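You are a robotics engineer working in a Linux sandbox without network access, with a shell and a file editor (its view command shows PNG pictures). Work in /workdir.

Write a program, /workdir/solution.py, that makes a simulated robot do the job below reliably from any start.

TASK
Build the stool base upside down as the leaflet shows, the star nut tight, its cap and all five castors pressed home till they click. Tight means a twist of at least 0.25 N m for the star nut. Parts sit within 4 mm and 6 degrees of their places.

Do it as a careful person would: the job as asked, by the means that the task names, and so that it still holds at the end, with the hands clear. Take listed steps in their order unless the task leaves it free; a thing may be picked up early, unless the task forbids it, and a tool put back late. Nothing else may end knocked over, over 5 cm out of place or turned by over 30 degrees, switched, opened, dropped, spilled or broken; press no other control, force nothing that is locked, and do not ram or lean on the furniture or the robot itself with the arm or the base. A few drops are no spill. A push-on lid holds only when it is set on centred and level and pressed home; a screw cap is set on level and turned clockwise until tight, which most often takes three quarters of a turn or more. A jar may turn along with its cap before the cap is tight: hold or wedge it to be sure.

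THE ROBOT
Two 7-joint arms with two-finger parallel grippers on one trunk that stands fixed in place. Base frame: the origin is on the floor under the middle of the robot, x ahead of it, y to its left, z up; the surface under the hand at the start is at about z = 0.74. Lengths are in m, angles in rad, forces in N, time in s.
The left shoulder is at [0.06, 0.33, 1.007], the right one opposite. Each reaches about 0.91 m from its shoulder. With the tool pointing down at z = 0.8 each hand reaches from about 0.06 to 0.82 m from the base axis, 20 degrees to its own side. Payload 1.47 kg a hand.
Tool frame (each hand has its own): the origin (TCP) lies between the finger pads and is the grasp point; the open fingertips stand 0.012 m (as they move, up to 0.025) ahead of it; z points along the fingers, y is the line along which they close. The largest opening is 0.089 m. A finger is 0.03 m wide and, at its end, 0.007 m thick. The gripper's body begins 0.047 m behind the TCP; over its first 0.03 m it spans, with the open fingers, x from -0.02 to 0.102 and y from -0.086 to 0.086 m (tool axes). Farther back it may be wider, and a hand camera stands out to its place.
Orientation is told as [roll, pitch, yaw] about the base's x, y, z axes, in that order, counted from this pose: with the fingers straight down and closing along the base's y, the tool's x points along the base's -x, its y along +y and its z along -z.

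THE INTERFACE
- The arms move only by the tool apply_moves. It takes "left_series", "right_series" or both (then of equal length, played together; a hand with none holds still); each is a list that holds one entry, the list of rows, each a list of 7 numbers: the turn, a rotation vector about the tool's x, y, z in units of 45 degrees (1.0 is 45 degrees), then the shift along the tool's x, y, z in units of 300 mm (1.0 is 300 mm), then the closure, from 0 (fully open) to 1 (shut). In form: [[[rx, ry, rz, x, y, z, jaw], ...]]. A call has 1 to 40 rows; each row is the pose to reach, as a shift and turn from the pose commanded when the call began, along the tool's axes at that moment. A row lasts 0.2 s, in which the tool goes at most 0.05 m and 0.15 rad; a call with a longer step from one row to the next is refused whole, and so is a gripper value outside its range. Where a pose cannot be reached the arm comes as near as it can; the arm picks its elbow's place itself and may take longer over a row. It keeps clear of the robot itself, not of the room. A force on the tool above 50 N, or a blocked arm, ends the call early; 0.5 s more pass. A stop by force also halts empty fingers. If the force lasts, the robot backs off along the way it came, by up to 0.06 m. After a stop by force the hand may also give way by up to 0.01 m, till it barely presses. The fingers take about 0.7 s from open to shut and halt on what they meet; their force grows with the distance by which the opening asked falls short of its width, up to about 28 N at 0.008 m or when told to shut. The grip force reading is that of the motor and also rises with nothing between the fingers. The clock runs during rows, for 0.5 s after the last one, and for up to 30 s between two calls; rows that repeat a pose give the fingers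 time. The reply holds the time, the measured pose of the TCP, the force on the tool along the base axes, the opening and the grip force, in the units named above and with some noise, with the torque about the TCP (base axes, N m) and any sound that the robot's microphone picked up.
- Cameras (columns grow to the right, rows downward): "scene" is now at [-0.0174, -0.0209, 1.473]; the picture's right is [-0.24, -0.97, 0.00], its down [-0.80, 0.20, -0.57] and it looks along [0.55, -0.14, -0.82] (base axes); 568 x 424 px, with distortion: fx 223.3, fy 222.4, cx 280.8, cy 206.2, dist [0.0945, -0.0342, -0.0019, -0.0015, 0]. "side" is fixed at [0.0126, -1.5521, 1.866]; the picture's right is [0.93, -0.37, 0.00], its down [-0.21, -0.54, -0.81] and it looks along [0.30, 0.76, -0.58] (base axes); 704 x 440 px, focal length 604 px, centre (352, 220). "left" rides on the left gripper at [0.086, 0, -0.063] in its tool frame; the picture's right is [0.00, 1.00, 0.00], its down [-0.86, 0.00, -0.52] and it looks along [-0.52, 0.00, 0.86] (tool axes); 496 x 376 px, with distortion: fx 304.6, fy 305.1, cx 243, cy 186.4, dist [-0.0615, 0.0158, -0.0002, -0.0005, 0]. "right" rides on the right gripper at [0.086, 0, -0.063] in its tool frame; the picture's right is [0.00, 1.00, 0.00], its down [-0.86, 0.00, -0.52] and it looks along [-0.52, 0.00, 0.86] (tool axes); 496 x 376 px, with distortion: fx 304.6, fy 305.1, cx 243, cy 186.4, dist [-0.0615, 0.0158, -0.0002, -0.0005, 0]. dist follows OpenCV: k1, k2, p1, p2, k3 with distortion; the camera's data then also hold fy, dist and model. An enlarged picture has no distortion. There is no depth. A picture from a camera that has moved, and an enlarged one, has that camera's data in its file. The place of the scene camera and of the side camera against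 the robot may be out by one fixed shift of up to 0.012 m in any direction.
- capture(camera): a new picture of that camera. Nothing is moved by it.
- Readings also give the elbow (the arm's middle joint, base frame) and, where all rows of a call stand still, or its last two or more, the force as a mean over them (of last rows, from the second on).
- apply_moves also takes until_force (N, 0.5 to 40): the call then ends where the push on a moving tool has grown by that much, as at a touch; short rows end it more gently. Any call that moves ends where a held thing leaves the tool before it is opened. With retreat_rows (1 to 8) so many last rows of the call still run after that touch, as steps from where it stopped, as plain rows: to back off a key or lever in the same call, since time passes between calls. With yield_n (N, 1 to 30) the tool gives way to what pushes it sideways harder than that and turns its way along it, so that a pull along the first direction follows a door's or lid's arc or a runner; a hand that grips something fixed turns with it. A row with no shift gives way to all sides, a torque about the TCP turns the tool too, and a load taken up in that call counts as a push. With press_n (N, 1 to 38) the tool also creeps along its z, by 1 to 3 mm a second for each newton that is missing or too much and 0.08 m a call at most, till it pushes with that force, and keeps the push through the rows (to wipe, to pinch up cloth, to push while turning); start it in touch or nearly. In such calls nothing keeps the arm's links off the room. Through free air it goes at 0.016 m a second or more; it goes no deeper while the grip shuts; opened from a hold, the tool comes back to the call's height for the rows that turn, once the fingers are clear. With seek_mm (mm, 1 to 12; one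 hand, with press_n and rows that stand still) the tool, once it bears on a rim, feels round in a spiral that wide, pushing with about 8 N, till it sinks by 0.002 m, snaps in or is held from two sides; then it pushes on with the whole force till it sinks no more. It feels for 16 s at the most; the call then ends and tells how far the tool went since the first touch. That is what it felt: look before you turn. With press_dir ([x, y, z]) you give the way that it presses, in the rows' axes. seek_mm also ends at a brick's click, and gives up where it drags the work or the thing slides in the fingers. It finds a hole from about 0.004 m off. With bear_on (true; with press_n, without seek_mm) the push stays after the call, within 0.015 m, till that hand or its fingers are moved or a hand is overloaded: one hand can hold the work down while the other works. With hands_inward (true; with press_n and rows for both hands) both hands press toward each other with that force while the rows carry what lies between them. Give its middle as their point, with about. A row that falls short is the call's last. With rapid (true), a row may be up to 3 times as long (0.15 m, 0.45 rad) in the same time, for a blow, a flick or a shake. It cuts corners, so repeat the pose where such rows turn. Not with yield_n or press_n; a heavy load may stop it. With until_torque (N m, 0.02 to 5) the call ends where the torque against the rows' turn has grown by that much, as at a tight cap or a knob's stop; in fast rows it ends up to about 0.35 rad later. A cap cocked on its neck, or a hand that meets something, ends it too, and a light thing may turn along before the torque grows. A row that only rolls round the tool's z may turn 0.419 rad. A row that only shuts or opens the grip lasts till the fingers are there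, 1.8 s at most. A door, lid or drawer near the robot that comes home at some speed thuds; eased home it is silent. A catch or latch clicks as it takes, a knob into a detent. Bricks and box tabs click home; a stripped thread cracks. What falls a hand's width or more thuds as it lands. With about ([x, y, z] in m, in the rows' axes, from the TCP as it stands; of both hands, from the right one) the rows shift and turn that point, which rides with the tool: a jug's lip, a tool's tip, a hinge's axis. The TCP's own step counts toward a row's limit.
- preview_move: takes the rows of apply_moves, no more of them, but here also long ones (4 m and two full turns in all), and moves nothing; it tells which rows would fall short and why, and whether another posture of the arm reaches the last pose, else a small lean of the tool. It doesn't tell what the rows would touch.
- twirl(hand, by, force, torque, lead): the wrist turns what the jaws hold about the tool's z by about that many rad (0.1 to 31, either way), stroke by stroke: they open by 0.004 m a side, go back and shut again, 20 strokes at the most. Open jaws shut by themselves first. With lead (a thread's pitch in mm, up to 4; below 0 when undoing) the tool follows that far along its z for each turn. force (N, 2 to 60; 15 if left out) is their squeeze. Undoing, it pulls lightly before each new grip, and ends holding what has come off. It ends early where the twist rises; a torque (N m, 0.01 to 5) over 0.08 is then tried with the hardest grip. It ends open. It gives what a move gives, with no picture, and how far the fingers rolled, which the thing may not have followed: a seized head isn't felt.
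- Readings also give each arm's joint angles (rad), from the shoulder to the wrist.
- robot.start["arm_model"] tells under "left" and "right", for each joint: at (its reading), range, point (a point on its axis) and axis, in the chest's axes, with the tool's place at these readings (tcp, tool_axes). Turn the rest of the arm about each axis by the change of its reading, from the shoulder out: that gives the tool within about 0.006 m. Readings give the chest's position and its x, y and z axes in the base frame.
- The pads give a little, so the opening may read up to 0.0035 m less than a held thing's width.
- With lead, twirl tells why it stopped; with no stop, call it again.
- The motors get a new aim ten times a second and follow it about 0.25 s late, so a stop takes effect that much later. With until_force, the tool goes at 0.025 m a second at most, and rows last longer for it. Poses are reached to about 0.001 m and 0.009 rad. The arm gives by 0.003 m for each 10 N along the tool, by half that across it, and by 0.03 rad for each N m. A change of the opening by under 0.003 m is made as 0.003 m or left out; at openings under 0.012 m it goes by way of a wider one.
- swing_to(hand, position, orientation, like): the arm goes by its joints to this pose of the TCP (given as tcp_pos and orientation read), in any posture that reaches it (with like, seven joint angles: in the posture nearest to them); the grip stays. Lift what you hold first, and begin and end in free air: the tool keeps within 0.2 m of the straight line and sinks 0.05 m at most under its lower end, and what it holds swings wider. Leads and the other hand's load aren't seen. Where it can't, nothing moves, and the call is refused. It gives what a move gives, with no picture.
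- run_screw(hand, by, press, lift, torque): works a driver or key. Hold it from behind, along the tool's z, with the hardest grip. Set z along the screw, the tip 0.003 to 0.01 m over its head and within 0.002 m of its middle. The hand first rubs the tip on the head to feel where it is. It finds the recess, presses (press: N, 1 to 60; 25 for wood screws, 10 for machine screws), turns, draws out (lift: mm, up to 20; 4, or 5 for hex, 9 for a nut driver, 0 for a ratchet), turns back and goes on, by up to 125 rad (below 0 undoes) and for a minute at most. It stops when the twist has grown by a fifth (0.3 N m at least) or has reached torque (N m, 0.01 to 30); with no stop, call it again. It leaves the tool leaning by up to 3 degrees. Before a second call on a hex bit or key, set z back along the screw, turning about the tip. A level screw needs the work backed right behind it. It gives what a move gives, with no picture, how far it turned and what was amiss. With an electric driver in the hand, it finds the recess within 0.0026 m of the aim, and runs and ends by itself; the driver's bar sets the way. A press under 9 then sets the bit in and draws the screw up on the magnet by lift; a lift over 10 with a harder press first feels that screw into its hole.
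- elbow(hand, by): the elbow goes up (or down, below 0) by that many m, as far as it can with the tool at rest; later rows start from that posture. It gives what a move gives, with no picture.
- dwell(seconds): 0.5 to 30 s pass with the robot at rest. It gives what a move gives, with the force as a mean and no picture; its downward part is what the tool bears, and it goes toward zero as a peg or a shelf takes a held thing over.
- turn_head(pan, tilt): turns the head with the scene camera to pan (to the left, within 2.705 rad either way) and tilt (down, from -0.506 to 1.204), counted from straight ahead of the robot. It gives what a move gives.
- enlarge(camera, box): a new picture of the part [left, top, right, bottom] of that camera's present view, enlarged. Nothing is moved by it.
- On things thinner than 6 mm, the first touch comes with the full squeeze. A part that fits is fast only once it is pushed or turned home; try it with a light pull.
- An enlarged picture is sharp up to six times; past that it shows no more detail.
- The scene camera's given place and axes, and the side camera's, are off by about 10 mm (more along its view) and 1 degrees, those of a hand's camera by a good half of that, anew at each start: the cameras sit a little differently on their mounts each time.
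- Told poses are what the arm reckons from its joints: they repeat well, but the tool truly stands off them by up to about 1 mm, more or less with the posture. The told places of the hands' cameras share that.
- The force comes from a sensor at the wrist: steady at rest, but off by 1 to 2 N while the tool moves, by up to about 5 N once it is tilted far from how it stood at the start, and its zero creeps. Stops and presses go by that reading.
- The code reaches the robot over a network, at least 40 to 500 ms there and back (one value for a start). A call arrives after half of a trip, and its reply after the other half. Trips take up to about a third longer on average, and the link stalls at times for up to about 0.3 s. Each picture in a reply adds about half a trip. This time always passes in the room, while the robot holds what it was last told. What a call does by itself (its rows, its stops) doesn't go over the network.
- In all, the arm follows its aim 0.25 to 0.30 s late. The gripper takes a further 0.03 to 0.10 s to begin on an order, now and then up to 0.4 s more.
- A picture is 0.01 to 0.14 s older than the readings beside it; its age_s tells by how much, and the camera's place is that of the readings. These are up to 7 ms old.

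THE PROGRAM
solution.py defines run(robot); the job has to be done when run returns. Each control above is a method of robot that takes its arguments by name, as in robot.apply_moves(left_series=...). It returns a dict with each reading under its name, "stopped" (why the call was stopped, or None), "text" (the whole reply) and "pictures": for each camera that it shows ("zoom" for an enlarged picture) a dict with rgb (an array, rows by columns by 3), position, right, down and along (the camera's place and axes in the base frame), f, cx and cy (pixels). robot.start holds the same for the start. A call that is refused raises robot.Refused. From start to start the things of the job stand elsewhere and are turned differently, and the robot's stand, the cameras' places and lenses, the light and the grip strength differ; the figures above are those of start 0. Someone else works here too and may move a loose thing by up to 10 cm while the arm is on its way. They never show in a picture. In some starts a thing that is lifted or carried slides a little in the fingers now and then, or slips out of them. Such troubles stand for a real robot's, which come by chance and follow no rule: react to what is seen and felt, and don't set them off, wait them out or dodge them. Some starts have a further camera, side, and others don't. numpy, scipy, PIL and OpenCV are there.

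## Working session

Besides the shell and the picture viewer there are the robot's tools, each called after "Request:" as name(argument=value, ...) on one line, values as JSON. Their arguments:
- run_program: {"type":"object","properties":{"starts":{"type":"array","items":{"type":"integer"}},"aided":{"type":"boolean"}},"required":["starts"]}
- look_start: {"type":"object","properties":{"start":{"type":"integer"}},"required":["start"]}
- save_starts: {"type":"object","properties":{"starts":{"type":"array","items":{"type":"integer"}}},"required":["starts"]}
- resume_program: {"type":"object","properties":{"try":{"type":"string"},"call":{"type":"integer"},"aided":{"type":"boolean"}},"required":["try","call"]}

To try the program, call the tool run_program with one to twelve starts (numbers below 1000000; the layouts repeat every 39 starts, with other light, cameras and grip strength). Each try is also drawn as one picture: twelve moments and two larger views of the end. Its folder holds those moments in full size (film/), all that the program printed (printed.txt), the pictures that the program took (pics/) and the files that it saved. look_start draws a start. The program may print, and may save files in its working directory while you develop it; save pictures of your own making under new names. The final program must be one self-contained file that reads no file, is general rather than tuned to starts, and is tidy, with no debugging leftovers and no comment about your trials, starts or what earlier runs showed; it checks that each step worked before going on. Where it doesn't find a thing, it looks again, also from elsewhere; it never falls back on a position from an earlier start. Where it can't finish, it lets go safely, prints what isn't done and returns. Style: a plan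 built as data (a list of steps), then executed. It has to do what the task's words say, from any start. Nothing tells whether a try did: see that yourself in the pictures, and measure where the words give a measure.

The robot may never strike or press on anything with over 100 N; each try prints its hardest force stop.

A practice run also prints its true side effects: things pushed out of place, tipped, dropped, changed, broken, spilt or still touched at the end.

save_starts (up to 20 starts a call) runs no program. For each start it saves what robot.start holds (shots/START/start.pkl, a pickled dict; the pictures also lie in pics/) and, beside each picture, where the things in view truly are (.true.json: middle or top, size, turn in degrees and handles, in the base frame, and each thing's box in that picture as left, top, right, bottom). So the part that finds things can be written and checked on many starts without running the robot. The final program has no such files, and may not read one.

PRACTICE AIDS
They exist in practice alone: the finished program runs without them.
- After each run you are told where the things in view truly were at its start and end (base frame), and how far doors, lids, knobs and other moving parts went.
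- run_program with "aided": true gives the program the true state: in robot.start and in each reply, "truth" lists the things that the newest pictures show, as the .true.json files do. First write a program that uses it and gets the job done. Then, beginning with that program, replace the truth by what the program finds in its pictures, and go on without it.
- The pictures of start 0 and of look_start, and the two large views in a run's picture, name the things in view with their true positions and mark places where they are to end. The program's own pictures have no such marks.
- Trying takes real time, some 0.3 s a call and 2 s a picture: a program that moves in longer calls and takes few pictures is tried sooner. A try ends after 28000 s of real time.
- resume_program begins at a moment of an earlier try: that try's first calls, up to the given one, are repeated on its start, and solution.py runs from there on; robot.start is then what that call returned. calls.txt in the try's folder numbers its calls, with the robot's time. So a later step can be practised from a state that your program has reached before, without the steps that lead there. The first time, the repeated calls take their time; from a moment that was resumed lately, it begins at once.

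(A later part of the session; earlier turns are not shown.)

```bash
cd /workdir/dev; cat src/60_seeing.py src/70_handling.py
```

```text
# --------------------------------------------------------------------------------------------- seeing

SURVEY = {"left": [(0.42, 0.12), (0.70, 0.12), (0.70, 0.40), (0.42, 0.40)],
          "right": [(0.42, -0.48), (0.70, -0.48), (0.70, -0.18), (0.42, -0.18)]}
SURVEY_VARIANTS = [(0, 0, 0), (0.03, -0.04, 8 * DEG), (-0.05, 0.04, -8 * DEG)]
STRAIGHT_DOWN = 31 * DEG        # the lean at which a hand's camera looks straight down
IN_FINGERS = np.array([4 * MM, 1 * MM, 1.5 * MM, 1 * DEG, 4 * DEG, 3 * DEG])
SHIFTED = np.array([5 * MM, 5 * MM, 0.3 * MM, 0.05 * DEG, 0.05 * DEG, 3 * DEG])
SEATED = np.array([0.2 * MM, 0.2 * MM, 8 * MM, 0.1 * DEG, 0.1 * DEG, 15 * DEG])
SIDEWAYS = np.array([0.003 * MM, 3 * MM, 2 * MM, 0.02 * DEG, 0.02 * DEG, 0.02 * DEG])


class Lookout:
    """The two arms, and what their cameras have shown of the bench."""

    def __init__(self, robot):
        readings = dict(robot.start)
        self.arms = [Arm(robot, name, readings) for name in HANDS]
        self.bench = Bench(0.74)
        self.calibrated = False
        self.surveys = 0

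    def terrain(self, *but, extra=()):
        return Terrain(self.bench, *but, *[arm.load for arm in self.arms], extra=extra)

    def other(self, arm):
        return self.arms[arm is self.arms[0]]

    def nearest_arm(self, thing):
        return min(self.arms, key=lambda arm: length(arm.chain.points[0] - thing.middle))

    def park(self, arm):
        if apart(arm.pose, arm.rest) > 0.02:
            arm.travel(arm.rest, self.bench, self.terrain())

    def travel(self, arm, goal):
        self.park(self.other(arm))
        arm.travel(goal, self.bench, self.terrain())

    def viewpoints(self, arm, point, distance, *but):
        """Tool poses from which the camera sees a point freely, the directions of sight, and their costs."""
        terrain = self.terrain(*but)
        poses = np.array([camera_on(point, distance, yaw * DEG, lean * DEG)
                          for yaw in range(0, 360, 30) for lean in (45, 31, 15, 0, -15)])
        sights = (poses @ CAMERA_MOUNT)[:, :3, 2]
        joints, costs = arm.reach(poses, terrain, 0.03)
        costs += self.terrain().crowding(shift(z=-0.015) @ poses, [WIDEST]) + 0.8 * length(sights[:, :2])
        rays = point - sights[:, None] * np.linspace(0.015, distance, 30)[:, None]
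        costs += 2.0 * (rays[..., 2] < terrain.maps[6][cells(rays)]).any(1)
        return poses, sights, costs + 0.12 * length(joints - arm.read("joint angles"))

    def close_views(self, arm, point, radius, count, *but):
        """Close pictures of a point and a radius round it, from different sides; none if it is out of reach."""
        arm.open_wide()
        poses, sights, costs = self.viewpoints(arm, point, 0.17 + 0.5 * radius, *but)
        if np.isinf(costs.min()):
            poses, sights, costs = self.viewpoints(arm, point, 0.30, *but)
        views = []
        while len(views) < count and np.isfinite(costs.min()):
            best = costs.argmin()
            self.travel(arm, poses[best])
            views.append(arm.look(point, radius + 0.02))
            costs = costs + 6 * np.clip(0.65 - length(sights - sights[best]), 0, 1)
        return views

    def two_views(self, thing, arm=None):
        return self.close_views(arm or self.nearest_arm(thing), thing.middle, thing.kind.shape.radius, 2, thing)

    def photograph_bench(self):
        """Pictures of the whole bench, each time from other places."""
        views = []
        ahead, aside, lean = SURVEY_VARIANTS[self.surveys % len(SURVEY_VARIANTS)]
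        self.surveys += 1
        for arm in self.arms:
            self.park(self.other(arm))
            arm.open_wide()
            for x, y in SURVEY[arm.name]:
                self.travel(arm, camera_on([x + ahead, y + aside, self.bench.level], 0.42, 0.0, STRAIGHT_DOWN + lean))
                views.append(arm.look())
            if arm.lens.bench_hue is None:
                arm.lens.bench_hue = learn_bench_hue(views[-4:], self.bench.level)
        return views

    def calibrate_camera(self, arm, survey):
        """Sees the hub from all sides, and works out from that how the camera sits on the hand."""
        hub = self.bench.hub
        poses, _, costs = self.viewpoints(arm, hub.middle, 0.21, hub)
        offsets = (poses @ CAMERA_MOUNT)[:, :3, :3].reshape(len(poses), -1)
        views = [view for view in survey if view.lens is arm.lens and view.shows(view.project(hub.middle), 40)]
        novelty = np.full(len(poses), 2.5)
        for _ in range(5):
            best = np.argmin(np.where(costs < 3.5, costs, np.inf) * 0.3 - novelty)
            novelty = np.minimum(novelty, length(offsets - offsets[best]) + length(poses[:, :3, 2] - poses[best, :3, 2]))
            self.travel(arm, poses[best])
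            views.append(arm.look(hub.middle, 0.095))
        guesses = [lifted(hub.pose, z * MM) @ turn(Z, yaw * DEG) for z in (-14, -7, 0, 7, 14) for yaw in (-3, 0, 3)]
        fits = [(view, *locate(alone(HUB), guesses, [view], 0.04, LEVEL, keep=2)) for view in views]
        for view, pose, agreement in fits:
            debug_fit("cal", [view], [(HUB, pose)])
        good = [(view, pose) for view, pose, agreement in fits if agreement > 0.45]
        if len(good) < 4:
            raise Trouble("the hub was not seen well enough to calibrate on")
        error, pose, misses = calibrate(*zip(*good), self.bench.level)
        debug("calibration", arm.name, (difference(np.eye(4), error) * 1000).round(1), pose[:3, 3], misses.round(1), np.round([f[2] for f in fits], 2))
        if np.sort(misses)[-2] > 2.0:
            raise Trouble("the views of the hub disagree")
        arm.lens.error, hub.pose = error, pose
        return pose[2, 3]

    def get_bearings(self):
        """Surveys the bench and calibrates both cameras."""
        bench = self.bench
        views = self.photograph_bench()
        bench.things = []
        bench.find_top(views, 25)
        for name in ("leaflet", "hub"):
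            bench.find(KINDS[name], views, calibrated=False)
        if not bench.all("hub"):
            raise Trouble("the hub was not found")
        bench.level = np.mean([self.calibrate_camera(arm, views) for arm in self.arms[::-1]])
        bench.hub.pose[2, 3], bench.hub.place, bench.hub.sure = bench.level, np.eye(4), True
        bench.find_top(views, 8)
        self.calibrated = True
        self.take_stock(views)

    def take_stock(self, views):
        """Finds all that is not fitted yet, and looks closer at what matches poorly."""
        bench = self.bench
        bench.things, mirages = bench.assembly(), []
        for _ in range(3):
            for kind in KINDS.values():
                bench.find(kind, views, mirages)
            doubtful = [thing for thing in bench.things if thing.free and not thing.sure and thing.score < 0.75]
            unreal = [thing for thing in doubtful if not self.examine(thing)]
            if not unreal:
                return
            mirages += unreal
            bench.things = [thing for thing in bench.things if thing not in unreal]

    def find_base(self, views):
        """Finds the hub with all that is fitted to it, which may have been moved."""
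        bench = self.bench
        members = [(thing.kind.shape, thing.place) for thing in bench.assembly()]
        near = facing(views, bench.hub.middle)
        pose, agreement = fit(members, bench.hub.pose, near, RESTING)
        guesses = [bench.hub.pose @ turn(Z, yaw * DEG) for yaw in range(-60, 61, 2)]
        moved, better = locate(members, guesses, near, 0.11, RESTING)
        debug("resurvey", (difference(bench.hub.pose, pose) * 1000).round(1), agreement, (difference(bench.hub.pose, moved) * 1000).round(1), better)
        if max(agreement, better) < 0.3:
            raise Trouble("the base was not found again")
        bench.move_assembly(moved if better > agreement + 0.03 else pose)

    def examine(self, thing, arm=None):
        """Looks closely at a loose thing and finds how it lies; tells whether it is there."""
        kind, bench = thing.kind, self.bench
        views = self.two_views(thing, arm)
        if not views:
            return False
        members, others = alone(kind.shape), bench.bodies(thing)
        x, y = thing.middle[:2]
        yaws = heading(thing.pose[:3, 0]) + LEG_YAWS if kind.name == "leg" else None
        pose, agreement = locate(members, bench.guesses(kind, x, y, thing, yaws=yaws), views, 0.015, RESTING, others)
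        debug("examine", kind.name, carry(pose, kind.middle), round(tilt_of(pose) / DEG), agreement)
        leaning = [fit(members, start, views, LOOSE, others) for start in (pose, thing.pose)]
        if agreement < 0.62:
            guesses = [kind.resting(way, x, y, level) for way in kind.any_way(pose) for level in bench.supports(x, y, thing)]
            leaning += [locate(members, guesses, order, 0.022, LOOSE, others, 8) for order in (views, views[::-1])]
        free, better = best_of(leaning, members, views, others)
        rise = np.abs(carry(free, kind.shape.corners) - carry(pose, kind.shape.corners))[:, 2].max()
        debug("   leaning", carry(free, kind.middle), round(tilt_of(free) / DEG), better, rise)
        if better > agreement + 0.05 and rise > 2.5 * MM:
            pose, agreement = free, better
        debug_fit("exam", views, [(kind.shape, pose)], others)
        if agreement > 0.45:
            thing.pose, thing.sure = pose, True
        return agreement > 0.45

    def see_core(self, view):
        """Corrects the pose of the base by its hub, plate and washer; the plate hides how the hub is turned."""
        bench = self.bench
        core = [thing for thing in bench.assembly() if thing.name in ("hub", "plate", "washer")]
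        members, others = [(thing.kind.shape, thing.place) for thing in core], bench.bodies(*core)
        freedom = SHIFTED * [1, 1, 1, 1, 1, 0.002 if bench.fitted("plate") else 1]
        pose, agreement = fit(members, bench.hub.pose, [view], freedom, others)
        debug("core", (difference(bench.hub.pose, pose) * 1000).round(2), agreement)
        debug_fit("base", [view], [(s, pose @ p) for s, p in members], others)
        if agreement < 0.4:
            raise Trouble("the base is not where it was seen")
        bench.move_assembly(pose)

    def see_leg(self, leg, views, freedom=SHIFTED, axes=np.eye(3)):
        """Corrects the place of a fitted leg, which has some play in its slot."""
        bench = self.bench
        pose, agreement = fit(alone(LEG), leg.pose, views, freedom, bench.bodies(leg), (6, 4, 3, 2, 1.5, 1, 0.7), axes)
        debug("leg", (difference(leg.pose, pose) * 1000).round(2), agreement)
        debug_fit("leg", views, [(LEG, pose)], bench.bodies(leg))
        if agreement < 0.35:
            raise Trouble("a leg is not where it was fitted")
        leg.pose, leg.place = pose, inv(bench.hub.pose) @ pose

    def see_socket(self, place, view, side_on):
        """The place of a castor, as corrected by a picture of its socket; side on, it shows no depth."""
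        root = carry(self.bench.hub.pose @ place, STEM_ROOT)
        leg = min(self.bench.all("leg"), key=lambda leg: length(carry(leg.pose, SOCKET) - root))
        self.see_leg(leg, [view], SIDEWAYS if side_on else SHIFTED, turn(Z, heading(root - view.pose[:3, 3]))[:3, :3])
        return shift(*carry(leg.place, SOCKET) - carry(place, STEM_ROOT)) @ place

    def see_seat(self, thing, place, views):
        """Looks for a part on its way into a place; if it is there, it counts as fitted as it stands."""
        kind, bench = thing.kind, self.bench
        mouth = shift(*MOUTH[kind.name])
        members, others = [(kind.shape, inv(mouth))], bench.bodies(thing)
        seat = bench.hub.pose @ place @ mouth
        guesses = [lifted(seat, height) @ turn(Z, yaw) for height in np.arange(0, ENTRY[kind.name], 2.5 * MM)
                   for yaw in ((-2 * DEG, 0, 2 * DEG) if kind.name == "leg" else kind.yaws(UPRIGHT, 9))]
        freedom = SEATED * ([5, 5, 1, 10, 40, 1] if kind.name == "leg" else 1)
        axes = seat[:3, :3]
        starts = [seat, *slide(members, guesses, views[0], 1.5 * MM, others)] if views else [seat]
        pose, agreement = best_of([fit(members, start, views, freedom, others, axes=axes) for start in starts],
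                                  members, views, others)
        off = pose[:3, 3] - seat[:3, 3]
        debug("seat", kind.name, (off * 1000).round(2), tilt_of(pose) / DEG, agreement)
        debug_fit("seat", views, [(kind.shape, pose @ inv(mouth))], others)
        if agreement < 0.42 or length(off[:2]) > 3.5 * MM or not -3 * MM < off[2] < ENTRY[kind.name] - 1 * MM:
            return False
        thing.pose = pose @ inv(mouth)
        thing.place = inv(bench.hub.pose) @ thing.pose
        return True

    def see_load(self, arm, view):
        """Corrects the pose of the load in the fingers; a small thing shows little of how it is tilted."""
        thing, others = arm.load, self.bench.bodies(arm.load)
        members, axes = alone(thing.kind.shape), view.tool[:3, :3]
        size = min(1.0, thing.kind.shape.radius / 0.05) ** 2
        freedom = IN_FINGERS * [1, 1, 1, size, size, size]
        pose, agreement = fit(members, thing.pose, [view], freedom, others, axes=axes)
        if agreement < 0.62:
            slid = [turned_at(shift(*axes @ [x * MM, 0, z * MM]) @ thing.pose, turn(axes[:, 1], angle * DEG), view.tool[:3, 3])
                    for x in (-5, 0, 5) for z in (0, 5, 10) for angle in (-12, 0, 12)]
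            pose, agreement = max([(pose, agreement + 0.08)] + [fit(members, start, [view], freedom, others, axes=axes)
                                                                for start in slid], key=lambda item: item[1])
        debug("load", (difference(view.tool, pose @ inv(arm.hold)) * 1000).round(2), agreement)
        debug_fit("load", [view], [(thing.kind.shape, pose)], others)
        if agreement < 0.4:
            raise Trouble(f"the {thing.name} is not in the fingers as it was taken")
        thing.pose, arm.hold = pose, inv(view.tool) @ pose


# ------------------------------------------------------------------------------------------- handling

FEELING_HEIGHT = 0.06       # under this height over its goal, a hand goes down by feel
SAFE_MARGIN = 0.12          # a load is brought this far inside the bench's edge before it is swung across


class Handler(Lookout):
    """Picks things up and puts them down."""

    def __init__(self, robot):
        super().__init__(robot)
        self.site = None

    def look_at_load(self, arm):
        view = arm.look(arm.load.middle, arm.load.kind.shape.radius + 0.012)
        self.see_load(arm, view)
        return view

    def close_on(self, arm, thing, grasp):
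        """Goes down from over a thing and pinches it; on a washer that lies flat, the tips slide on its ground."""
        goal = thing.pose @ grasp.approach
        arm.jaw = 1 - grasp.opening / WIDEST
        arm.glide(lifted(goal, FEELING_HEIGHT - 0.01), settle=3)
        grazing = thing.name == "washer" and carry(grasp.tool, [0, 0, finger_reach(grasp.width)])[2] > 0
        if arm.move(goal, 0.005, until_force=6)["stopped"] and apart(arm.pose, goal) > 2.5 * MM:
            raise Trouble(f"the fingers met something on their way down to the {thing.name}")
        if grazing:
            arm.press(2.5, 6)
            arm.jaw = 1.0
            arm.press(2.5, 8)
        else:
            arm.set_gap(0.0)
        if abs(arm.gap + 1 * MM - grasp.width) > 4 * MM:
            raise Trouble(f"the fingers did not close on the {thing.name}")

    def pick(self, plan):
        arm, thing, grasp = plan.arm, plan.thing, plan.grasp
        debug("pick", thing.name, arm.name, "cost", plan.cost, "lean", lean_of(thing.pose @ grasp.tool) / DEG, lean_of(grasp.tool) / DEG, "roll", grasp.roll / DEG, "open", grasp.opening, carry(inv(grasp.tool), np.zeros(3)))
        arm.open_wide()
        self.travel(arm, lifted(thing.pose @ grasp.approach, FEELING_HEIGHT))
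        view = arm.look(thing.middle, thing.kind.shape.radius + 0.012)
        pose, agreement = fit(alone(thing.kind.shape), thing.pose, [view], SHIFTED, self.bench.bodies(thing))
        debug("hover", (difference(thing.pose, pose) * 1000).round(2), agreement)
        debug_fit("hover", [view], [(thing.kind.shape, pose)], self.bench.bodies(thing))
        if agreement < 0.4:
            raise Trouble(f"the {thing.name} is no longer where it was")
        thing.pose = pose
        self.close_on(arm, thing, grasp)
        arm.load, arm.hold = thing, inv(grasp.tool) if grasp.roll else inv(arm.pose) @ thing.pose
        arm.glide(lifted(arm.pose, 0.035), 0.008)
        self.look_at_load(arm)
        self.draw_in(arm)

    def draw_in(self, arm):
        """Brings a load that hangs near an edge of the bench further in, just clear of what lies there."""
        spot = arm.load.middle[:2]
        inner = GRID[self.bench.inside(SAFE_MARGIN)]
        step = inner[length(inner - spot).argmin()] - spot
        way = np.array([shift(*share * step) @ arm.pose for share in np.linspace(0, 1, 12)])
        rise = max(0.0, 0.008 - self.terrain().headroom(way, arm.bulk(), (10,)).min())
        if length(step) > 0.02 and rise < 0.04 and np.isfinite(arm.reach([lifted(way[-1], rise)], self.terrain(), CRUISE)[1][0]):
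            if rise > 1 * MM:
                arm.glide(lifted(way[0], rise), 0.015, 0)
            arm.glide(lifted(way[-1], rise), 0.02, 0)

    def release(self, arm):
        """Opens the fingers a little and draws them up and away."""
        arm.load = None
        arm.set_gap(arm.gap + 9 * MM)
        arm.glide(lifted(arm.pose, 0.05), 0.015, 0)

    def set_down(self, arm, goal):
        thing = arm.load
        self.travel(arm, lifted(goal @ inv(arm.hold), FEELING_HEIGHT))
        self.look_at_load(arm)
        arm.glide(lifted(goal @ inv(arm.hold), FEELING_HEIGHT - 0.01), 0.01, 0)
        arm.move(lifted(goal @ inv(arm.hold), 0.008), 0.005, 0, until_force=4)
        if thing.pose[2, 3] - goal[2, 3] > 0.012:
            raise Trouble(f"the {thing.name} met something on its way down")
        arm.move(lifted(goal @ inv(arm.hold), -0.003), 0.0015, until_force=3)
        self.release(arm)
        thing.pose, thing.sure = goal, False

    def set_aside(self, thing):
        """Moves a thing to a roomy place, the right way up if it can; tells whether there was a way."""
        if not thing.sure and not self.examine(thing):
            raise Trouble(f"the {thing.name} is not where it was seen")
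        goals, costs = spare_places(self.bench, self.arms, thing, self.site)
        plan = plan_transfer(self.arms, thing, goals, self.terrain(thing), False, costs)
        if plan:
            debug("aside", thing.name, thing.middle, "->", carry(goals[plan.goal], thing.kind.middle), tilt_of(goals[plan.goal]) / DEG)
            self.pick(plan)
            self.set_down(plan.arm, goals[plan.goal])
        return plan is not None

    def shift_away(self, thing):
        """Sets a thing aside, or else a neighbour that hinders the fingers."""
        neighbours = sorted((other for other in self.bench.things if other.free and other is not thing and
                             (footprint([other.body]) & footprint([thing.body], 0.08)).any()),
                            key=lambda other: length(other.middle - thing.middle))
        if not any(self.set_aside(one) for one in [thing, *neighbours]):
            raise Trouble(f"there is no way to take hold of the {thing.name}")

    def put_back(self, arm):
        """Gets rid of the load, at a roomy place."""
        goals, costs = spare_places(self.bench, self.arms, arm.load, self.site)
        tools, terrain = np.reshape(goals, (-1, 4, 4)) @ inv(arm.hold), self.terrain()
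        usable = np.flatnonzero(lean_of(tools) < 62 * DEG)
        if len(usable):
            costs = (costs + lean_of(tools))[usable] + terrain.crowding(tools[usable], (arm.gap, arm.gap + 9 * MM))
            costs += arm.reach(tools[usable], terrain, CRUISE)[1]
        if not len(usable) or np.isinf(costs.min()):
            raise Trouble(f"there is no room to put down the {arm.load.name}")
        self.set_down(arm, goals[usable[costs.argmin()]])

    def free_hands(self):
        """Lets go of what stands on the bench, lifts both hands and puts down what they carry."""
        for arm in self.arms:
            if not arm.load and arm.jaw == 1 and arm.gap > 5 * MM:
                arm.set_gap(arm.gap + 9 * MM)
            if arm.pose[2, 3] < self.bench.level + 0.16:
                arm.move(lifted(arm.pose, 0.06), 0.01)
        for arm in sorted(self.arms, key=lambda arm: arm.pose[2, 3]):
            if not arm.load:
                self.park(arm)
        for arm in self.arms:
            if arm.load:
                self.put_back(arm)
```

```bash
cd /workdir/dev; cat src/80_steps.py src/90_run.py
```

```text
# ---------------------------------------------------------------------------------------------- steps

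PUSH_FITS = ("cap", "castor")
NUT_PITCH = 1.5             # mm
NUT_TWIST = 0.45            # N m; the job asks for 0.25 at least


class Job(Handler):
    """The steps of the work."""

    def __init__(self, robot):
        super().__init__(robot)
        self.under_way = None       # the part that is being fitted, and its place

    def at_site(self):
        return self.site is not None and apart(self.site, self.bench.hub.pose) < 0.008

    def has_room(self):
        bench = self.bench
        return bool(bench.fitted("leg")) or (self.at_site() and all(t.name == "leg" for t in in_the_way(bench, self.site)))

    def make_room(self):
        """One move toward a clear site with the hub in its middle."""
        bench = self.bench
        if self.site is None:
            self.site = choose_site(bench, self.arms)
            return
        hindrances = [thing for thing in in_the_way(bench, self.site) if thing.name != "leg"]
        hindrances += [] if self.at_site() else in_the_way(bench, self.site, hub_only=True)
        if hindrances:
            self.shift_away(hindrances[0])
            return
        goals = [self.site @ turn(Z, 72 * DEG * k) for k in range(5)]
        plan = plan_transfer(self.arms, bench.hub, goals, self.terrain(bench.hub), False)
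        if plan is None:
            raise Trouble("there is no way to move the hub")
        self.pick(plan)
        self.set_down(plan.arm, goals[plan.goal])
        if not self.examine(bench.hub, plan.arm):
            raise Trouble("the hub is not where it was set down")
        self.site = bench.hub.pose

    def blockers(self, place, *but):
        """The loose things that lie where a leg in this place would be."""
        ground = footprint([(LEG, self.bench.hub.pose @ place)], 0.006)
        return [thing for thing in self.bench.things
                if thing.free and thing not in but and (ground & footprint([thing.body])).any()]

    def plan_fitting(self, thing):
        """The best transfer of a part to a place in the assembly, and that place."""
        bench = self.bench
        places = [place for place in places_for(thing.name, bench) if thing.name != "leg" or not self.blockers(place, thing)]
        plan = plan_transfer(self.arms, thing, [bench.hub.pose @ place for place in places], self.terrain(thing), True)
        debug("plan", thing.name, thing.middle, plan and plan.cost)
        return (plan, places[plan.goal]) if plan else None

    def choose_part(self, name):
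        """The transfer and the place for the next part of a kind, after clearing the way as needed."""
        bench = self.bench
        for _ in range(14):
            parts = sorted((thing for thing in bench.all(name) if thing.free), key=lambda thing: apart(thing.pose, bench.hub.pose))
            if not parts:
                raise Trouble(f"no {name} was found")
            choices = []
            for part in parts:
                choices += filter(None, [self.plan_fitting(part)])
                if choices and choices[-1][0].cost < (4.5 if name == "castor" else 3):
                    break
            plan, place = min(choices, key=lambda choice: choice[0].cost, default=(None, None))
            part = plan.thing if plan else parts[0]
            if not part.sure:
                if not self.examine(part, plan and plan.arm):
                    raise Trouble(f"the {name} is not where it was seen")
            elif plan:
                return plan, place
            else:
                blockers = [self.blockers(place) for place in places_for(name, bench)] if name == "leg" else []
                self.shift_away(min(blockers, key=len)[0] if blockers and all(blockers) else part)
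        raise Trouble(f"no {name} could be brought into a fit grip")

    def line_up(self, arm, place):
        """Brings the load over its place in the assembly, till it is 2 mm from entering; returns that place."""
        thing, hub = arm.load, self.bench.hub
        mouth, entry = MOUTH[thing.name], ENTRY[thing.name]
        self.travel(arm, lifted(hub.pose @ place @ inv(arm.hold), entry + 0.02))
        for height in (0.008, 0.002, 0.002, 0.002):
            view = arm.look(carry(hub.pose @ place, mouth) + [0, 0, entry], 0.09 if thing.name in ("plate", "castor") else 0.05)
            self.see_load(arm, view)
            if thing.name == "castor":
                place = self.see_socket(place, view, side_on=True)
            else:
                self.see_core(view)
            if thing.name != "leg":
                place = spun_like(place, inv(hub.pose) @ thing.pose, mouth)
            goal = lifted(hub.pose @ place, entry + height)
            miss = carry(thing.pose, mouth) - carry(goal, mouth)
            debug("line up", (miss * 1000).round(2), (difference(goal, thing.pose)[3:] / DEG).round(2))
            if length(miss[:2]) < 0.5 * MM and abs(miss[2]) < 1 * MM and length(difference(goal, thing.pose)[3:]) < 1 * DEG:
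                break
            arm.glide(goal @ inv(arm.hold), 0.01, 2)
        return place

    def height_over(self, thing, place):
        """How high a part still is over its place."""
        return (carry(thing.pose, MOUTH[thing.name]) - carry(self.bench.hub.pose @ place, MOUTH[thing.name]))[2]

    def lower(self, arm, place):
        """Lets the load down toward its place till it bears on something; tells whether it has gone in."""
        thing = arm.load
        beyond = 1 * MM - WASHER_DROP if thing.name == "washer" else 2 * MM
        arm.move(lifted(arm.pose, -self.height_over(thing, place) - beyond), 0.002, until_force=4)
        debug("short", self.height_over(thing, place))
        return self.height_over(thing, place) < {"leg": 2, "plate": 2, "washer": 8, "nut": 15, "cap": 5.5, "castor": 17}[thing.name] * MM

    def fit_part(self, name):
        """Brings one part into the assembly, or presses down one that is in but not home."""
        for thing in self.bench.fitted(name):
            if not thing.home:
                return self.press_down(thing)
        plan, place = self.choose_part(name)
        arm, thing = plan.arm, plan.thing
        if name == "castor":
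            for view in self.close_views(arm, carry(self.bench.hub.pose @ place, STEM_ROOT), 0.03, 1):
                place = self.see_socket(place, view, side_on=False)
        self.pick(plan)
        self.under_way = thing, place
        place = self.line_up(arm, place)
        arm.sounds = ""
        if not self.lower(arm, place):
            arm.press(12, 4, seek_mm=3)
            if not self.lower(arm, place):
                raise Trouble(f"the {name} did not go in")
        for force in (18, 28, 38) if name in PUSH_FITS else ():
            if arm.clicked or self.height_over(thing, place) < -3 * MM:
                break
            arm.press(force, 5)
            debug("short", self.height_over(thing, place))
        self.release(arm)
        self.confirm(thing, place, [arm.look(thing.middle, thing.kind.shape.radius + 0.02)], arm.clicked)
        self.under_way = None

    def confirm(self, thing, place, views, clicked):
        """Checks in pictures that a part is in its place, and whether it is home there."""
        if not self.see_seat(thing, place, views):
            raise Trouble(f"the {thing.name} is not seen in its place")
        down = self.height_over(thing, place) < 3.3 * MM
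        thing.home = down and thing.name != "nut" and (clicked or thing.name not in PUSH_FITS)
        if thing.home:
            thing.place = place if thing.name == "leg" else spun_like(place, thing.place, MOUTH[thing.name])
            thing.pose = self.bench.hub.pose @ thing.place
        if thing.home and thing.name == "leg":
            self.see_leg(thing, views)
        debug_state(self, thing.name + "_done")

    def press_down(self, thing):
        """Presses on a fitted part from above with the fingertips; plate and washer are pressed beside the stud."""
        gap = 0.016 if thing.name in ("plate", "washer") else 0.0
        spot = {"leg": [-45, 0, 35.2], "castor": [6, 0, 25], "plate": [0, 0, 13], "washer": [0, 0, 2], "cap": [0, 0, 12]}
        point = carry(thing.pose, np.multiply(spot[thing.name], MM)) + (finger_reach(gap) + 0.03) * Z
        yaws = np.arange(0, 360, 30 if thing.kind.period == 0 else 180) * DEG + heading(thing.pose[:3, 0])
        tools = np.array([tool_at(point, yaw, lean * DEG) for yaw in yaws for lean in (0, 12, 24)])
        terrain = self.terrain()
        costs = [arm.reach(tools, terrain, 0.03)[1] + terrain.crowding(tools, [gap]) + 4 * lean_of(tools) for arm in self.arms]
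        hand, best = np.unravel_index(np.argmin(costs), np.shape(costs))
        if np.isinf(np.min(costs)):
            raise Trouble(f"no hand gets over the {thing.name}")
        arm, tool = self.arms[hand], tools[best]
        tool = shift(*finger_reach(gap) * (-Z - tool[:3, 2])) @ tool
        self.travel(arm, tool)
        arm.set_gap(gap)
        arm.sounds = ""
        if not arm.move(lifted(tool, -0.04), 0.003, until_force=3)["stopped"]:
            raise Trouble(f"the fingers did not meet the {thing.name}")
        for force in (24, 38) if thing.name in PUSH_FITS else (12,):
            if not arm.clicked:
                arm.press(force, 6)
        arm.glide(lifted(arm.pose, 0.04), 0.01)
        place = home_place(thing)
        self.under_way, thing.place = (thing, place), None
        self.confirm(thing, place, self.two_views(thing, arm), clicked=True)
        self.under_way = None
        if not thing.home:
            thing.place, thing.sure = (thing.place, True) if thing.name in PUSH_FITS else (None, False)
            raise Trouble(f"the {thing.name} does not go home")

    def tighten(self):
        """One hand holds a leg while the other screws the nut down till it is tight."""
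        bench = self.bench
        nut = bench.fitted("nut")[0]
        place = home_place(nut)
        turner, yaw, leg, grasp = plan_tightening(bench, self.arms)
        holder = self.other(turner)
        for arm in self.arms:
            arm.open_wide()

        def over_nut(height):
            return tool_at(bench.hub.pose[:3, 3] * [1, 1, 0] + (nut.pose[2, 3] + finger_reach(0.042) + 2.5 * MM + height) * Z, yaw)

        def see_nut():
            view = turner.look(nut.middle, 0.06)
            self.see_core(view)
            if not self.see_seat(nut, place, [view]):
                raise Trouble("the nut is not seen on the stud")
            return self.height_over(nut, place)

        self.travel(turner, over_nut(0.03))
        around = self.terrain(extra=[(TURNING_HAND, bench.hub.pose)])
        holder.travel(lifted(leg.pose @ grasp.tool, FEELING_HEIGHT), bench, around)
        self.see_leg(leg, [holder.look(leg.middle, 0.1)])
        self.close_on(holder, leg, grasp)
        height, tight = see_nut(), False
        for _ in range(4):
            turner.jaw = 1 - 0.056 / WIDEST
            turner.glide(over_nut(0.02), 0.02, 3)
            if turner.move(over_nut(0), 0.004, until_force=6)["stopped"]:
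                raise Trouble("the fingers met something on their way down to the nut")
            angle = min(31.0, 2 * np.pi * (max(height, 0) / MM / NUT_PITCH + 1))
            reply = turner.call("twirl", hand=turner.name, by=angle, force=15, torque=NUT_TWIST, lead=NUT_PITCH)
            turner.jaw = 1 - turner.gap / WIDEST
            turner.glide(lifted(turner.pose, 0.03), 0.01)
            height = see_nut()
            if "torque asked" in (reply["stopped"] or ""):
                tight = height < 3 * MM
                break
        self.release(holder)
        holder.travel(holder.rest, bench, around)
        if not tight:
            raise Trouble("the nut did not come down tight")
        nut.home = True
        debug_state(self, "tight")

    def recover(self):
        """Frees the hands and finds everything anew, also a part that may have come to rest in its place."""
        self.free_hands()
        if not self.calibrated:
            return
        views = self.photograph_bench()
        self.find_base(views)
        if self.under_way:
            (thing, place), self.under_way = self.under_way, None
            thing.pose, thing.place = self.bench.hub.pose @ place, None
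            self.see_seat(thing, place, self.two_views(thing))
        self.take_stock(views)


# ----------------------------------------------------------------------------------------------- plan

@dataclass(frozen=True)
class Step:
    title: str
    action: callable        # does the step, or one part of it
    done: callable          # tells whether all of it is done


def all_home(name):
    return lambda job: sum(thing.home for thing in job.bench.fitted(name)) == KINDS[name].count


def fit_one(name):
    return lambda job: job.fit_part(name)


PLAN = [
    Step("find the parts", Job.get_bearings, lambda job: job.calibrated),
    Step("set the hub where the base has room", Job.make_room, Job.has_room),
    Step("drop the five legs into the hub", fit_one("leg"), all_home("leg")),
    Step("lay the clamp plate over the stud", fit_one("plate"), all_home("plate")),
    Step("lay the washer on the plate", fit_one("washer"), all_home("washer")),
    Step("set the star nut on the stud", fit_one("nut"), lambda job: bool(job.bench.fitted("nut"))),
    Step("screw the star nut tight", Job.tighten, all_home("nut")),
    Step("press the cap home", fit_one("cap"), all_home("cap")),
    Step("press the five castors home", fit_one("castor"), all_home("castor")),
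]
MOST_TROUBLES = 3       # in a row
MOST_ACTIONS = 70


def execute(job):
    """Works through the plan, and takes up again a step that failed; returns the steps that are left."""
    troubles, shaken = 0, False
    for _ in range(MOST_ACTIONS):
        step = next((step for step in PLAN if not step.done(job)), None)
        if step is None or troubles > MOST_TROUBLES:
            break
        try:
            if shaken:
                job.recover()
                shaken = False
            else:
                debug_state(job, step.title.replace(" ", "_")[:16])
                step.action(job)
                troubles = 0
        except Trouble as trouble:
            print(f"{step.title}: {trouble}")
            debug("TROUBLE", step.title, trouble)
            troubles, shaken = troubles + 1, True
    return [step for step in PLAN if not step.done(job)]


def withdraw(job):
    """Leaves both hands empty and clear of the work."""
    for _ in range(3):
        try:
            job.free_hands()
            for arm in job.arms:
                job.park(arm)
            return
        except Trouble as trouble:
            print(f"withdrawing: {trouble}")


def run(robot):
    job = debug_start(robot)
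    try:
        left = execute(job)
        debug_state(job, "end")
        withdraw(job)
        print("not done: " + "; ".join(step.title for step in left) if left else "all steps are done")
    except Exception:
        import traceback; debug(traceback.format_exc()); print(traceback.format_exc()[-500:])
```

```bash
cd /workdir/dev; cat lg.py; cat ../runs/014_start7/printed.txt | head -20; grep -n "STATE\|TROUBLE" ../runs/014_start7/log.txt; echo; cat ../runs/014_start12/printed.txt | head; grep -n "STATE\|TROUBLE" ../runs/014_start12/log.txt
```

```text
import sys,glob,re,os
run=sys.argv[1]
if not os.path.isdir(run): run=sorted(glob.glob(f'/workdir/runs/*{run}'))[-1]
a=int(sys.argv[2]) if len(sys.argv)>2 else 0; b=int(sys.argv[3]) if len(sys.argv)>3 else 10**9
mode=sys.argv[4] if len(sys.argv)>4 else 'n'   # a: all calls, n: only notable calls
n=0
for l in open(run+'/log.txt'):
    l=l.rstrip(); m=re.match(r'\s+#(\d+)',l)
    if m: n=int(m.group(1))
    if not a<=n<=b: continue
    if m:
        if mode!='a' and not ('{' in l or 'stopped' in l or "['" in l or '["' in l): continue
        l=l.strip().replace('the force on the tool changed by as much as was asked; the commanded pose now lies on the row\'s line, as ','').replace(', ',' ')
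        l=re.sub(r"'press_dir': \[.*?\]",'',l)
    print(re.sub(r' +',' ',l)[:int(os.environ.get('W',230))])
set the hub where the base has room: the fingers met something on their way down to the leg
screw the star nut tight: the right hand did not get where it was sent (out of reach)
screw the star nut tight: no free way for the right hand
screw the star nut tight: no free way for the right hand
screw the star nut tight: no free way for the right hand
withdrawing: no free way for the right hand
withdrawing: no free way for the right hand
withdrawing: no free way for the right hand
not done: screw the star nut tight; press the cap home; press the five castors home
67:STATE 39 set_the_hub_wher real 100
69:STATE 39 set_the_hub_wher real 102
78:TROUBLE set the hub where the base has room the fingers met something on their way down to the leg
124:STATE 65 set_the_hub_wher real 205
148:STATE 83 set_the_hub_wher real 267
173:STATE 102 set_the_hub_wher real 324
203:STATE 125 drop_the_five_le real 401
242:STATE 147 leg_done real 438
243:STATE 147 drop_the_five_le real 438
288:STATE 172 leg_done real 468
289:STATE 172 drop_the_five_le real 468
334:STATE 197 leg_done real 513
335:STATE 197 drop_the_five_le real 513
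387:STATE 226 leg_done real 575
388:STATE 226 drop_the_five_le real 575
479:STATE 286 leg_done real 710
480:STATE 286 lay_the_clamp_pl real 710
538:STATE 321 plate_done real 788
539:STATE 321 lay_the_washer_o real 788
595:STATE 355 washer_done real 858
596:STATE 355 set_the_star_nut real 858
650:STATE 387 nut_done real 904
651:STATE 387 screw_the_star_n real 904
677:TROUBLE screw the star nut tight the right hand did not get where it was sent (out of reach)
683:TROUBLE screw the star nut tight no free way for the right hand
685:TROUBLE screw the star nut tight no free way for the right hand
686:TROUBLE screw the star nut tight no free way for the right hand
687:STATE 411 end real 1248

drop the five legs into the hub: the robot refused swing_to: it found no way there; nothing moved
drop the five legs into the hub: the leg did not go in
press the cap home: the cap is not seen in its place
press the cap home: the robot refused swing_to: it found no way there; nothing moved
press the cap home: the cap is not seen in its place
press the cap home: the cap is not seen in its place
not done: press the cap home; press the five castors home
67:STATE 39 set_the_hub_wher real 103
69:STATE 39 set_the_hub_wher real 104
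97:STATE 60 drop_the_five_le real 216
149:STATE 87 leg_done real 290
150:STATE 87 drop_the_five_le real 290
204:STATE 116 leg_done real 381
205:STATE 116 drop_the_five_le real 381
260:STATE 146 leg_done real 437
261:STATE 146 drop_the_five_le real 437
284:TROUBLE drop the five legs into the hub the robot refused swing_to: it found no way there; nothing moved
341:STATE 196 drop_the_five_le real 540
390:STATE 222 leg_done real 601
391:STATE 222 drop_the_five_le real 601
435:TROUBLE drop the five legs into the hub the leg did not go in
492:STATE 282 drop_the_five_le real 729
546:STATE 312 leg_done real 847
547:STATE 312 lay_the_clamp_pl real 847
600:STATE 345 plate_done real 954
601:STATE 345 lay_the_washer_o real 954
656:STATE 378 washer_done real 1039
657:STATE 378 set_the_star_nut real 1039
711:STATE 410 nut_done real 1116
712:STATE 410 screw_the_star_n real 1116
754:STATE 440 tight real 1733
755:STATE 440 press_the_cap_ho real 1733
815:TROUBLE press the cap home the cap is not seen in its place
853:STATE 502 press_the_cap_ho real 1914
875:TROUBLE press the cap home the robot refused swing_to: it found no way there; nothing moved
919:STATE 548 press_the_cap_ho real 2065
969:TROUBLE press the cap home the cap is not seen in its place
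1006:STATE 603 press_the_cap_ho real 2197
1059:TROUBLE press the cap home the cap is not seen in its place
1060:STATE 632 end real 2291
```

```bash
cd /workdir/dev; python3 lg.py 014_start7 387 420 a; echo ------; python3 lg.py 014_start7 39 46 a
```

```text
#387 look l [-0. -0. -0.1 -1.4 1.4 -0.4]
seat nut [0.49 0.22 9.61] 0.07761 0.7823
STATE 387 nut_done real 904
STATE 387 screw_the_star_n real 904
tightening left 2.277 0.2817 45.04
tightening right 2.086 0.3051 54.97
#388 t=701.2 l apply [0.4814 0.0705 0.8788] F [-0.2 1.0 0.3] M [-0.13 -0.03 -0.01] gap 0.0888 0.1
#389 t=702.7 r apply [0.2796 -0.5597 1.0601] F [1.3 -1.3 0.1] M [0.17 0.22 0.06] gap 0.0884 0.1
#390 t=705.2 l swing [0.2795 0.5599 1.0601] F [0.2 0.7 0.2] M [-0.09 0.04 -0.04] gap 0.0888 0.2
#391 t=708.0 r swing [0.4817 0.0698 0.8604] F [1.2 -0.8 -0.4] M [0.12 0.19 0.0] gap 0.0884 0.1
#392 t=711.8 l swing [0.5337 0.2183 0.8653] F [-0.4 0.8 0.4] M [0.0 -0.06 0.07] gap 0.0888 0.1
#393 t=713.0 l apply [0.5333 0.2173 0.8282] F [-0.2 0.6 0.5] M [0.02 -0.03 0.03] gap 0.0888 0.1
#394 look l [ 0.9 0.3 1.1 0.4 -0.1 1.7]
leg [-1.58 2.64 0.02 -0.02 -0.03 17.49] 0.7043
#395 t=714.6 l apply [0.5302 0.2188 0.8185] F [-0.1 0.6 0.4] M [0.02 -0.03 0.04] gap 0.0408 0
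#396 t=717.6 l apply {'until_force': 6} [0.53 0.217 0.7677] F [-0.2 0.4 0.5] M [0.05 -0.05 0.03] gap 0.0408 0.1
#397 t=719.2 l apply [0.53 0.217 0.7678] F [-0.3 0.5 0.8] M [0.06 -0.02 0.04] gap 0.0276 27.7
#398 look r [0.4 0.6 0. 0.2 1.1 2.8]
core [-0.42 0.37 -0.14 0.18 0.09 0. ] 0.643
seat nut [-0.28 -0.22 9.42] 0.1125 0.7806
#399 t=721.1 r apply [0.4809 0.0696 0.8504] F [1.2 -0.7 -0.2] M [0.09 0.2 -0.01] gap 0.0564 0.1
#400 t=723.1 r apply {'until_force': 6} [0.4812 0.0702 0.8302] F [1.2 -0.7 -0.4] M [0.1 0.19 -0.02] gap 0.0564 0.2
#401 t=787.6 r twirl {'by': 31.0 'force': 15 'torque': 0.45 'lead': 1.5} [0.4808 0.0699 0.8269] F [1.1 -1.1 -0.2] M [0.16 0.19 -0.02] gap 0.0616 0 ['fingers rolled: 19.199' 'strokes: 7']
#402 t=789.0 r apply [0.4804 0.0699 0.8572] F [1.4 -1.3 -0.2] M [0.18 0.22 -0.02] gap 0.0616 0
#403 look r [ 0.1 -0.7 -0.2 -0. 0.4 0.1]
core [ 0.71 0.14 0.09 0.01 0.03 -0. ] 0.5898
seat nut [-0.24 0.16 3.33] 0.08089 0.7935
#404 t=792.0 r apply [0.4814 0.0694 0.8541] F [1.7 -1.3 -0.1] M [0.19 0.27 -0.02] gap 0.0556 0 ['right hand out of reach approached as far as the arm can: row 6 (row 6: joint 7 at its end (1 is at the shoulder); short by 0.001 m a
#405 t=793.6 r apply [0.4805 0.0699 0.8541] F [1.5 -0.9 -0.1] M [0.12 0.24 -0.02] gap 0.0556 0 ['right hand out of reach approached as far as the arm can: row 1 (row 1: joint 7 at its end (1 is at the shoulder); short by 0.001 m a
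TROUBLE screw the star nut tight the right hand did not get where it was sent (out of reach)
#406 t=794.9 l apply [0.5299 0.217 0.7677] F [-0.2 0.7 0.5] M [0.02 -0.05 0.04] gap 0.0364 0
#407 t=797.1 l apply [0.5298 0.2168 0.8275] F [-0.2 0.6 0.6] M [0.03 -0.06 0.04] gap 0.0364 0.1
#408 t=798.7 r apply [0.4791 0.0707 0.8928] F [1.6 -1.1 -0.3] M [0.15 0.25 -0.02] gap 0.0556 0.2 ['right hand out of reach approached as far as the arm can: row 5 (row 5: joint 7 at its end (1 is at the shoulder); short by 0.011 m
#409 t=799.9 l apply [0.5304 0.2166 0.8713] F [-0.2 0.7 0.7] M [0.04 -0.07 0.04] gap 0.0364 0
#410 t=803.6 l swing [0.2806 0.5594 1.0596] F [0.2 1.0 0.2] M [-0.14 0.03 -0.06] gap 0.0364 0
TROUBLE screw the star nut tight no free way for the right hand
#411 t=805.3 r apply [0.4781 0.0719 0.9174] F [1.5 -1.1 -0.1] M [0.15 0.24 -0.01] gap 0.0556 0.1 ['right hand out of reach approached as far as the arm can: row 4 (row 4: joint 7 at its end (1 is at the shoulder); short by 0.01 m 
TROUBLE screw the star nut tight no free way for the right hand
TROUBLE screw the star nut tight no free way for the right hand
STATE 411 end real 1248
------
#39 look l [-1. 0.7 -0.1 0.4 -0.1 -0.6]
calibration left [ 4.9 1.6 -0.5 -12.7 11.1 8.6] [ 0.5441 -0.0978 0.7407] [0.4 1.1 0.5 0.2 0.3 0.5 0.5] [0.79 0.7 0.81 0.83 0.78 0.87 0.86]
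found plate [ 0.828 -0.3898 0.7472] 1.22 0.49 0
found plate [ 0.5541 -0.2029 0.7472] 0.29 0.17 180
found plate [ 0.4089 -0.1156 0.7472] 0.28 0.17 180
found leg [0.4503 0.2341 0.7597] 1.22 0.62 0
found leg [0.3493 0.3218 0.7597] 1.28 0.69 180
found leg [0.4321 0.0181 0.7598] 1.07 0.51 0
found leg [0.4796 0.0934 0.7598] 1.12 0.59 0
found leg [0.5488 0.3343 0.7598] 1.13 0.59 0
found leg [ 0.4545 -0.6848 0.7567] 0.54 0.31 90
found leg [ 0.8446 -0.6837 0.7567] 0.54 0.31 90
found castor [ 0.3848 -0.1006 0.7644] 1.14 0.55 90
found castor [ 0.6454 -0.4646 0.7643] 1.12 0.54 90
found castor [ 0.4139 -0.2391 0.7643] 0.95 0.37 90
found castor [ 0.5546 -0.2223 0.7644] 0.94 0.45 90
found castor [ 0.6642 -0.314 0.7644] 0.94 0.47 90
found castor [ 0.2911 -0.6116 0.7643] 0.39 0.16 90
found castor [ 0.2912 -0.3023 0.7643] 0.39 0.17 90
found nut [0.6831 0.0268 0.7478] 1.17 0.72 0
found washer [0.6715 0.1352 0.7602] 1.34 0.71 0
found washer [0.5702 0.1552 0.7418] 0.34 0.2 0
found cap [0.5695 0.1611 0.7467] 1.37 0.73 0
found cap [ 0.898 -0.226 0.7467] 0.32 0 0
STATE 39 set_the_hub_wher real 100
site 0.48 0.07 0 3.766 stay 57.91
STATE 39 set_the_hub_wher real 102
aside leg [0.4796 0.0934 0.7598] -> [0.526 0.472 0.7597] 0
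pick leg left cost 0.7134 lean 0.0007188 0.006519 roll 0 open 0.04394 [0.015 0. 0.0397]
#40 t=101.8 l swing [0.465 0.0954 0.858] F [0.5 -0.1 0.2] M [0.01 0.05 0.01] gap 0.0888 0
#41 t=102.8 l apply [0.4643 0.0961 0.8407] F [0.2 0.5 0.3] M [-0.07 0.03 -0.01] gap 0.0888 0.1
#42 look l [-0.6 0.2 -0.4 0.1 -1.5 0.1]
hover [-0.13 -0.52 0.24 0.01 -0.03 -0.77] 0.6959
#43 t=104.4 l apply [0.4649 0.0953 0.8305] F [0.3 0.7 -0.1] M [-0.1 0.05 -0.01] gap 0.0436 0
#44 t=107.1 l apply {'until_force': 6} [0.4651 0.0949 0.7933] F [0.3 0.4 0.1] M [-0.06 0.04 0.0] gap 0.0436 0.1 stopped in row 11 (left hand): far along as the tool got
TROUBLE set the hub where the base has room the fingers met something on their way down to the leg
#45 t=109.1 l apply [0.4655 0.0954 0.8546] F [-0.2 0.6 -0.1] M [-0.08 -0.02 -0.01] gap 0.0436 0
#46 t=110.0 l apply [0.4652 0.0956 0.8682] F [0.4 0.3 0.9] M [-0.05 0.03 -0.01] gap 0.0436 0
```

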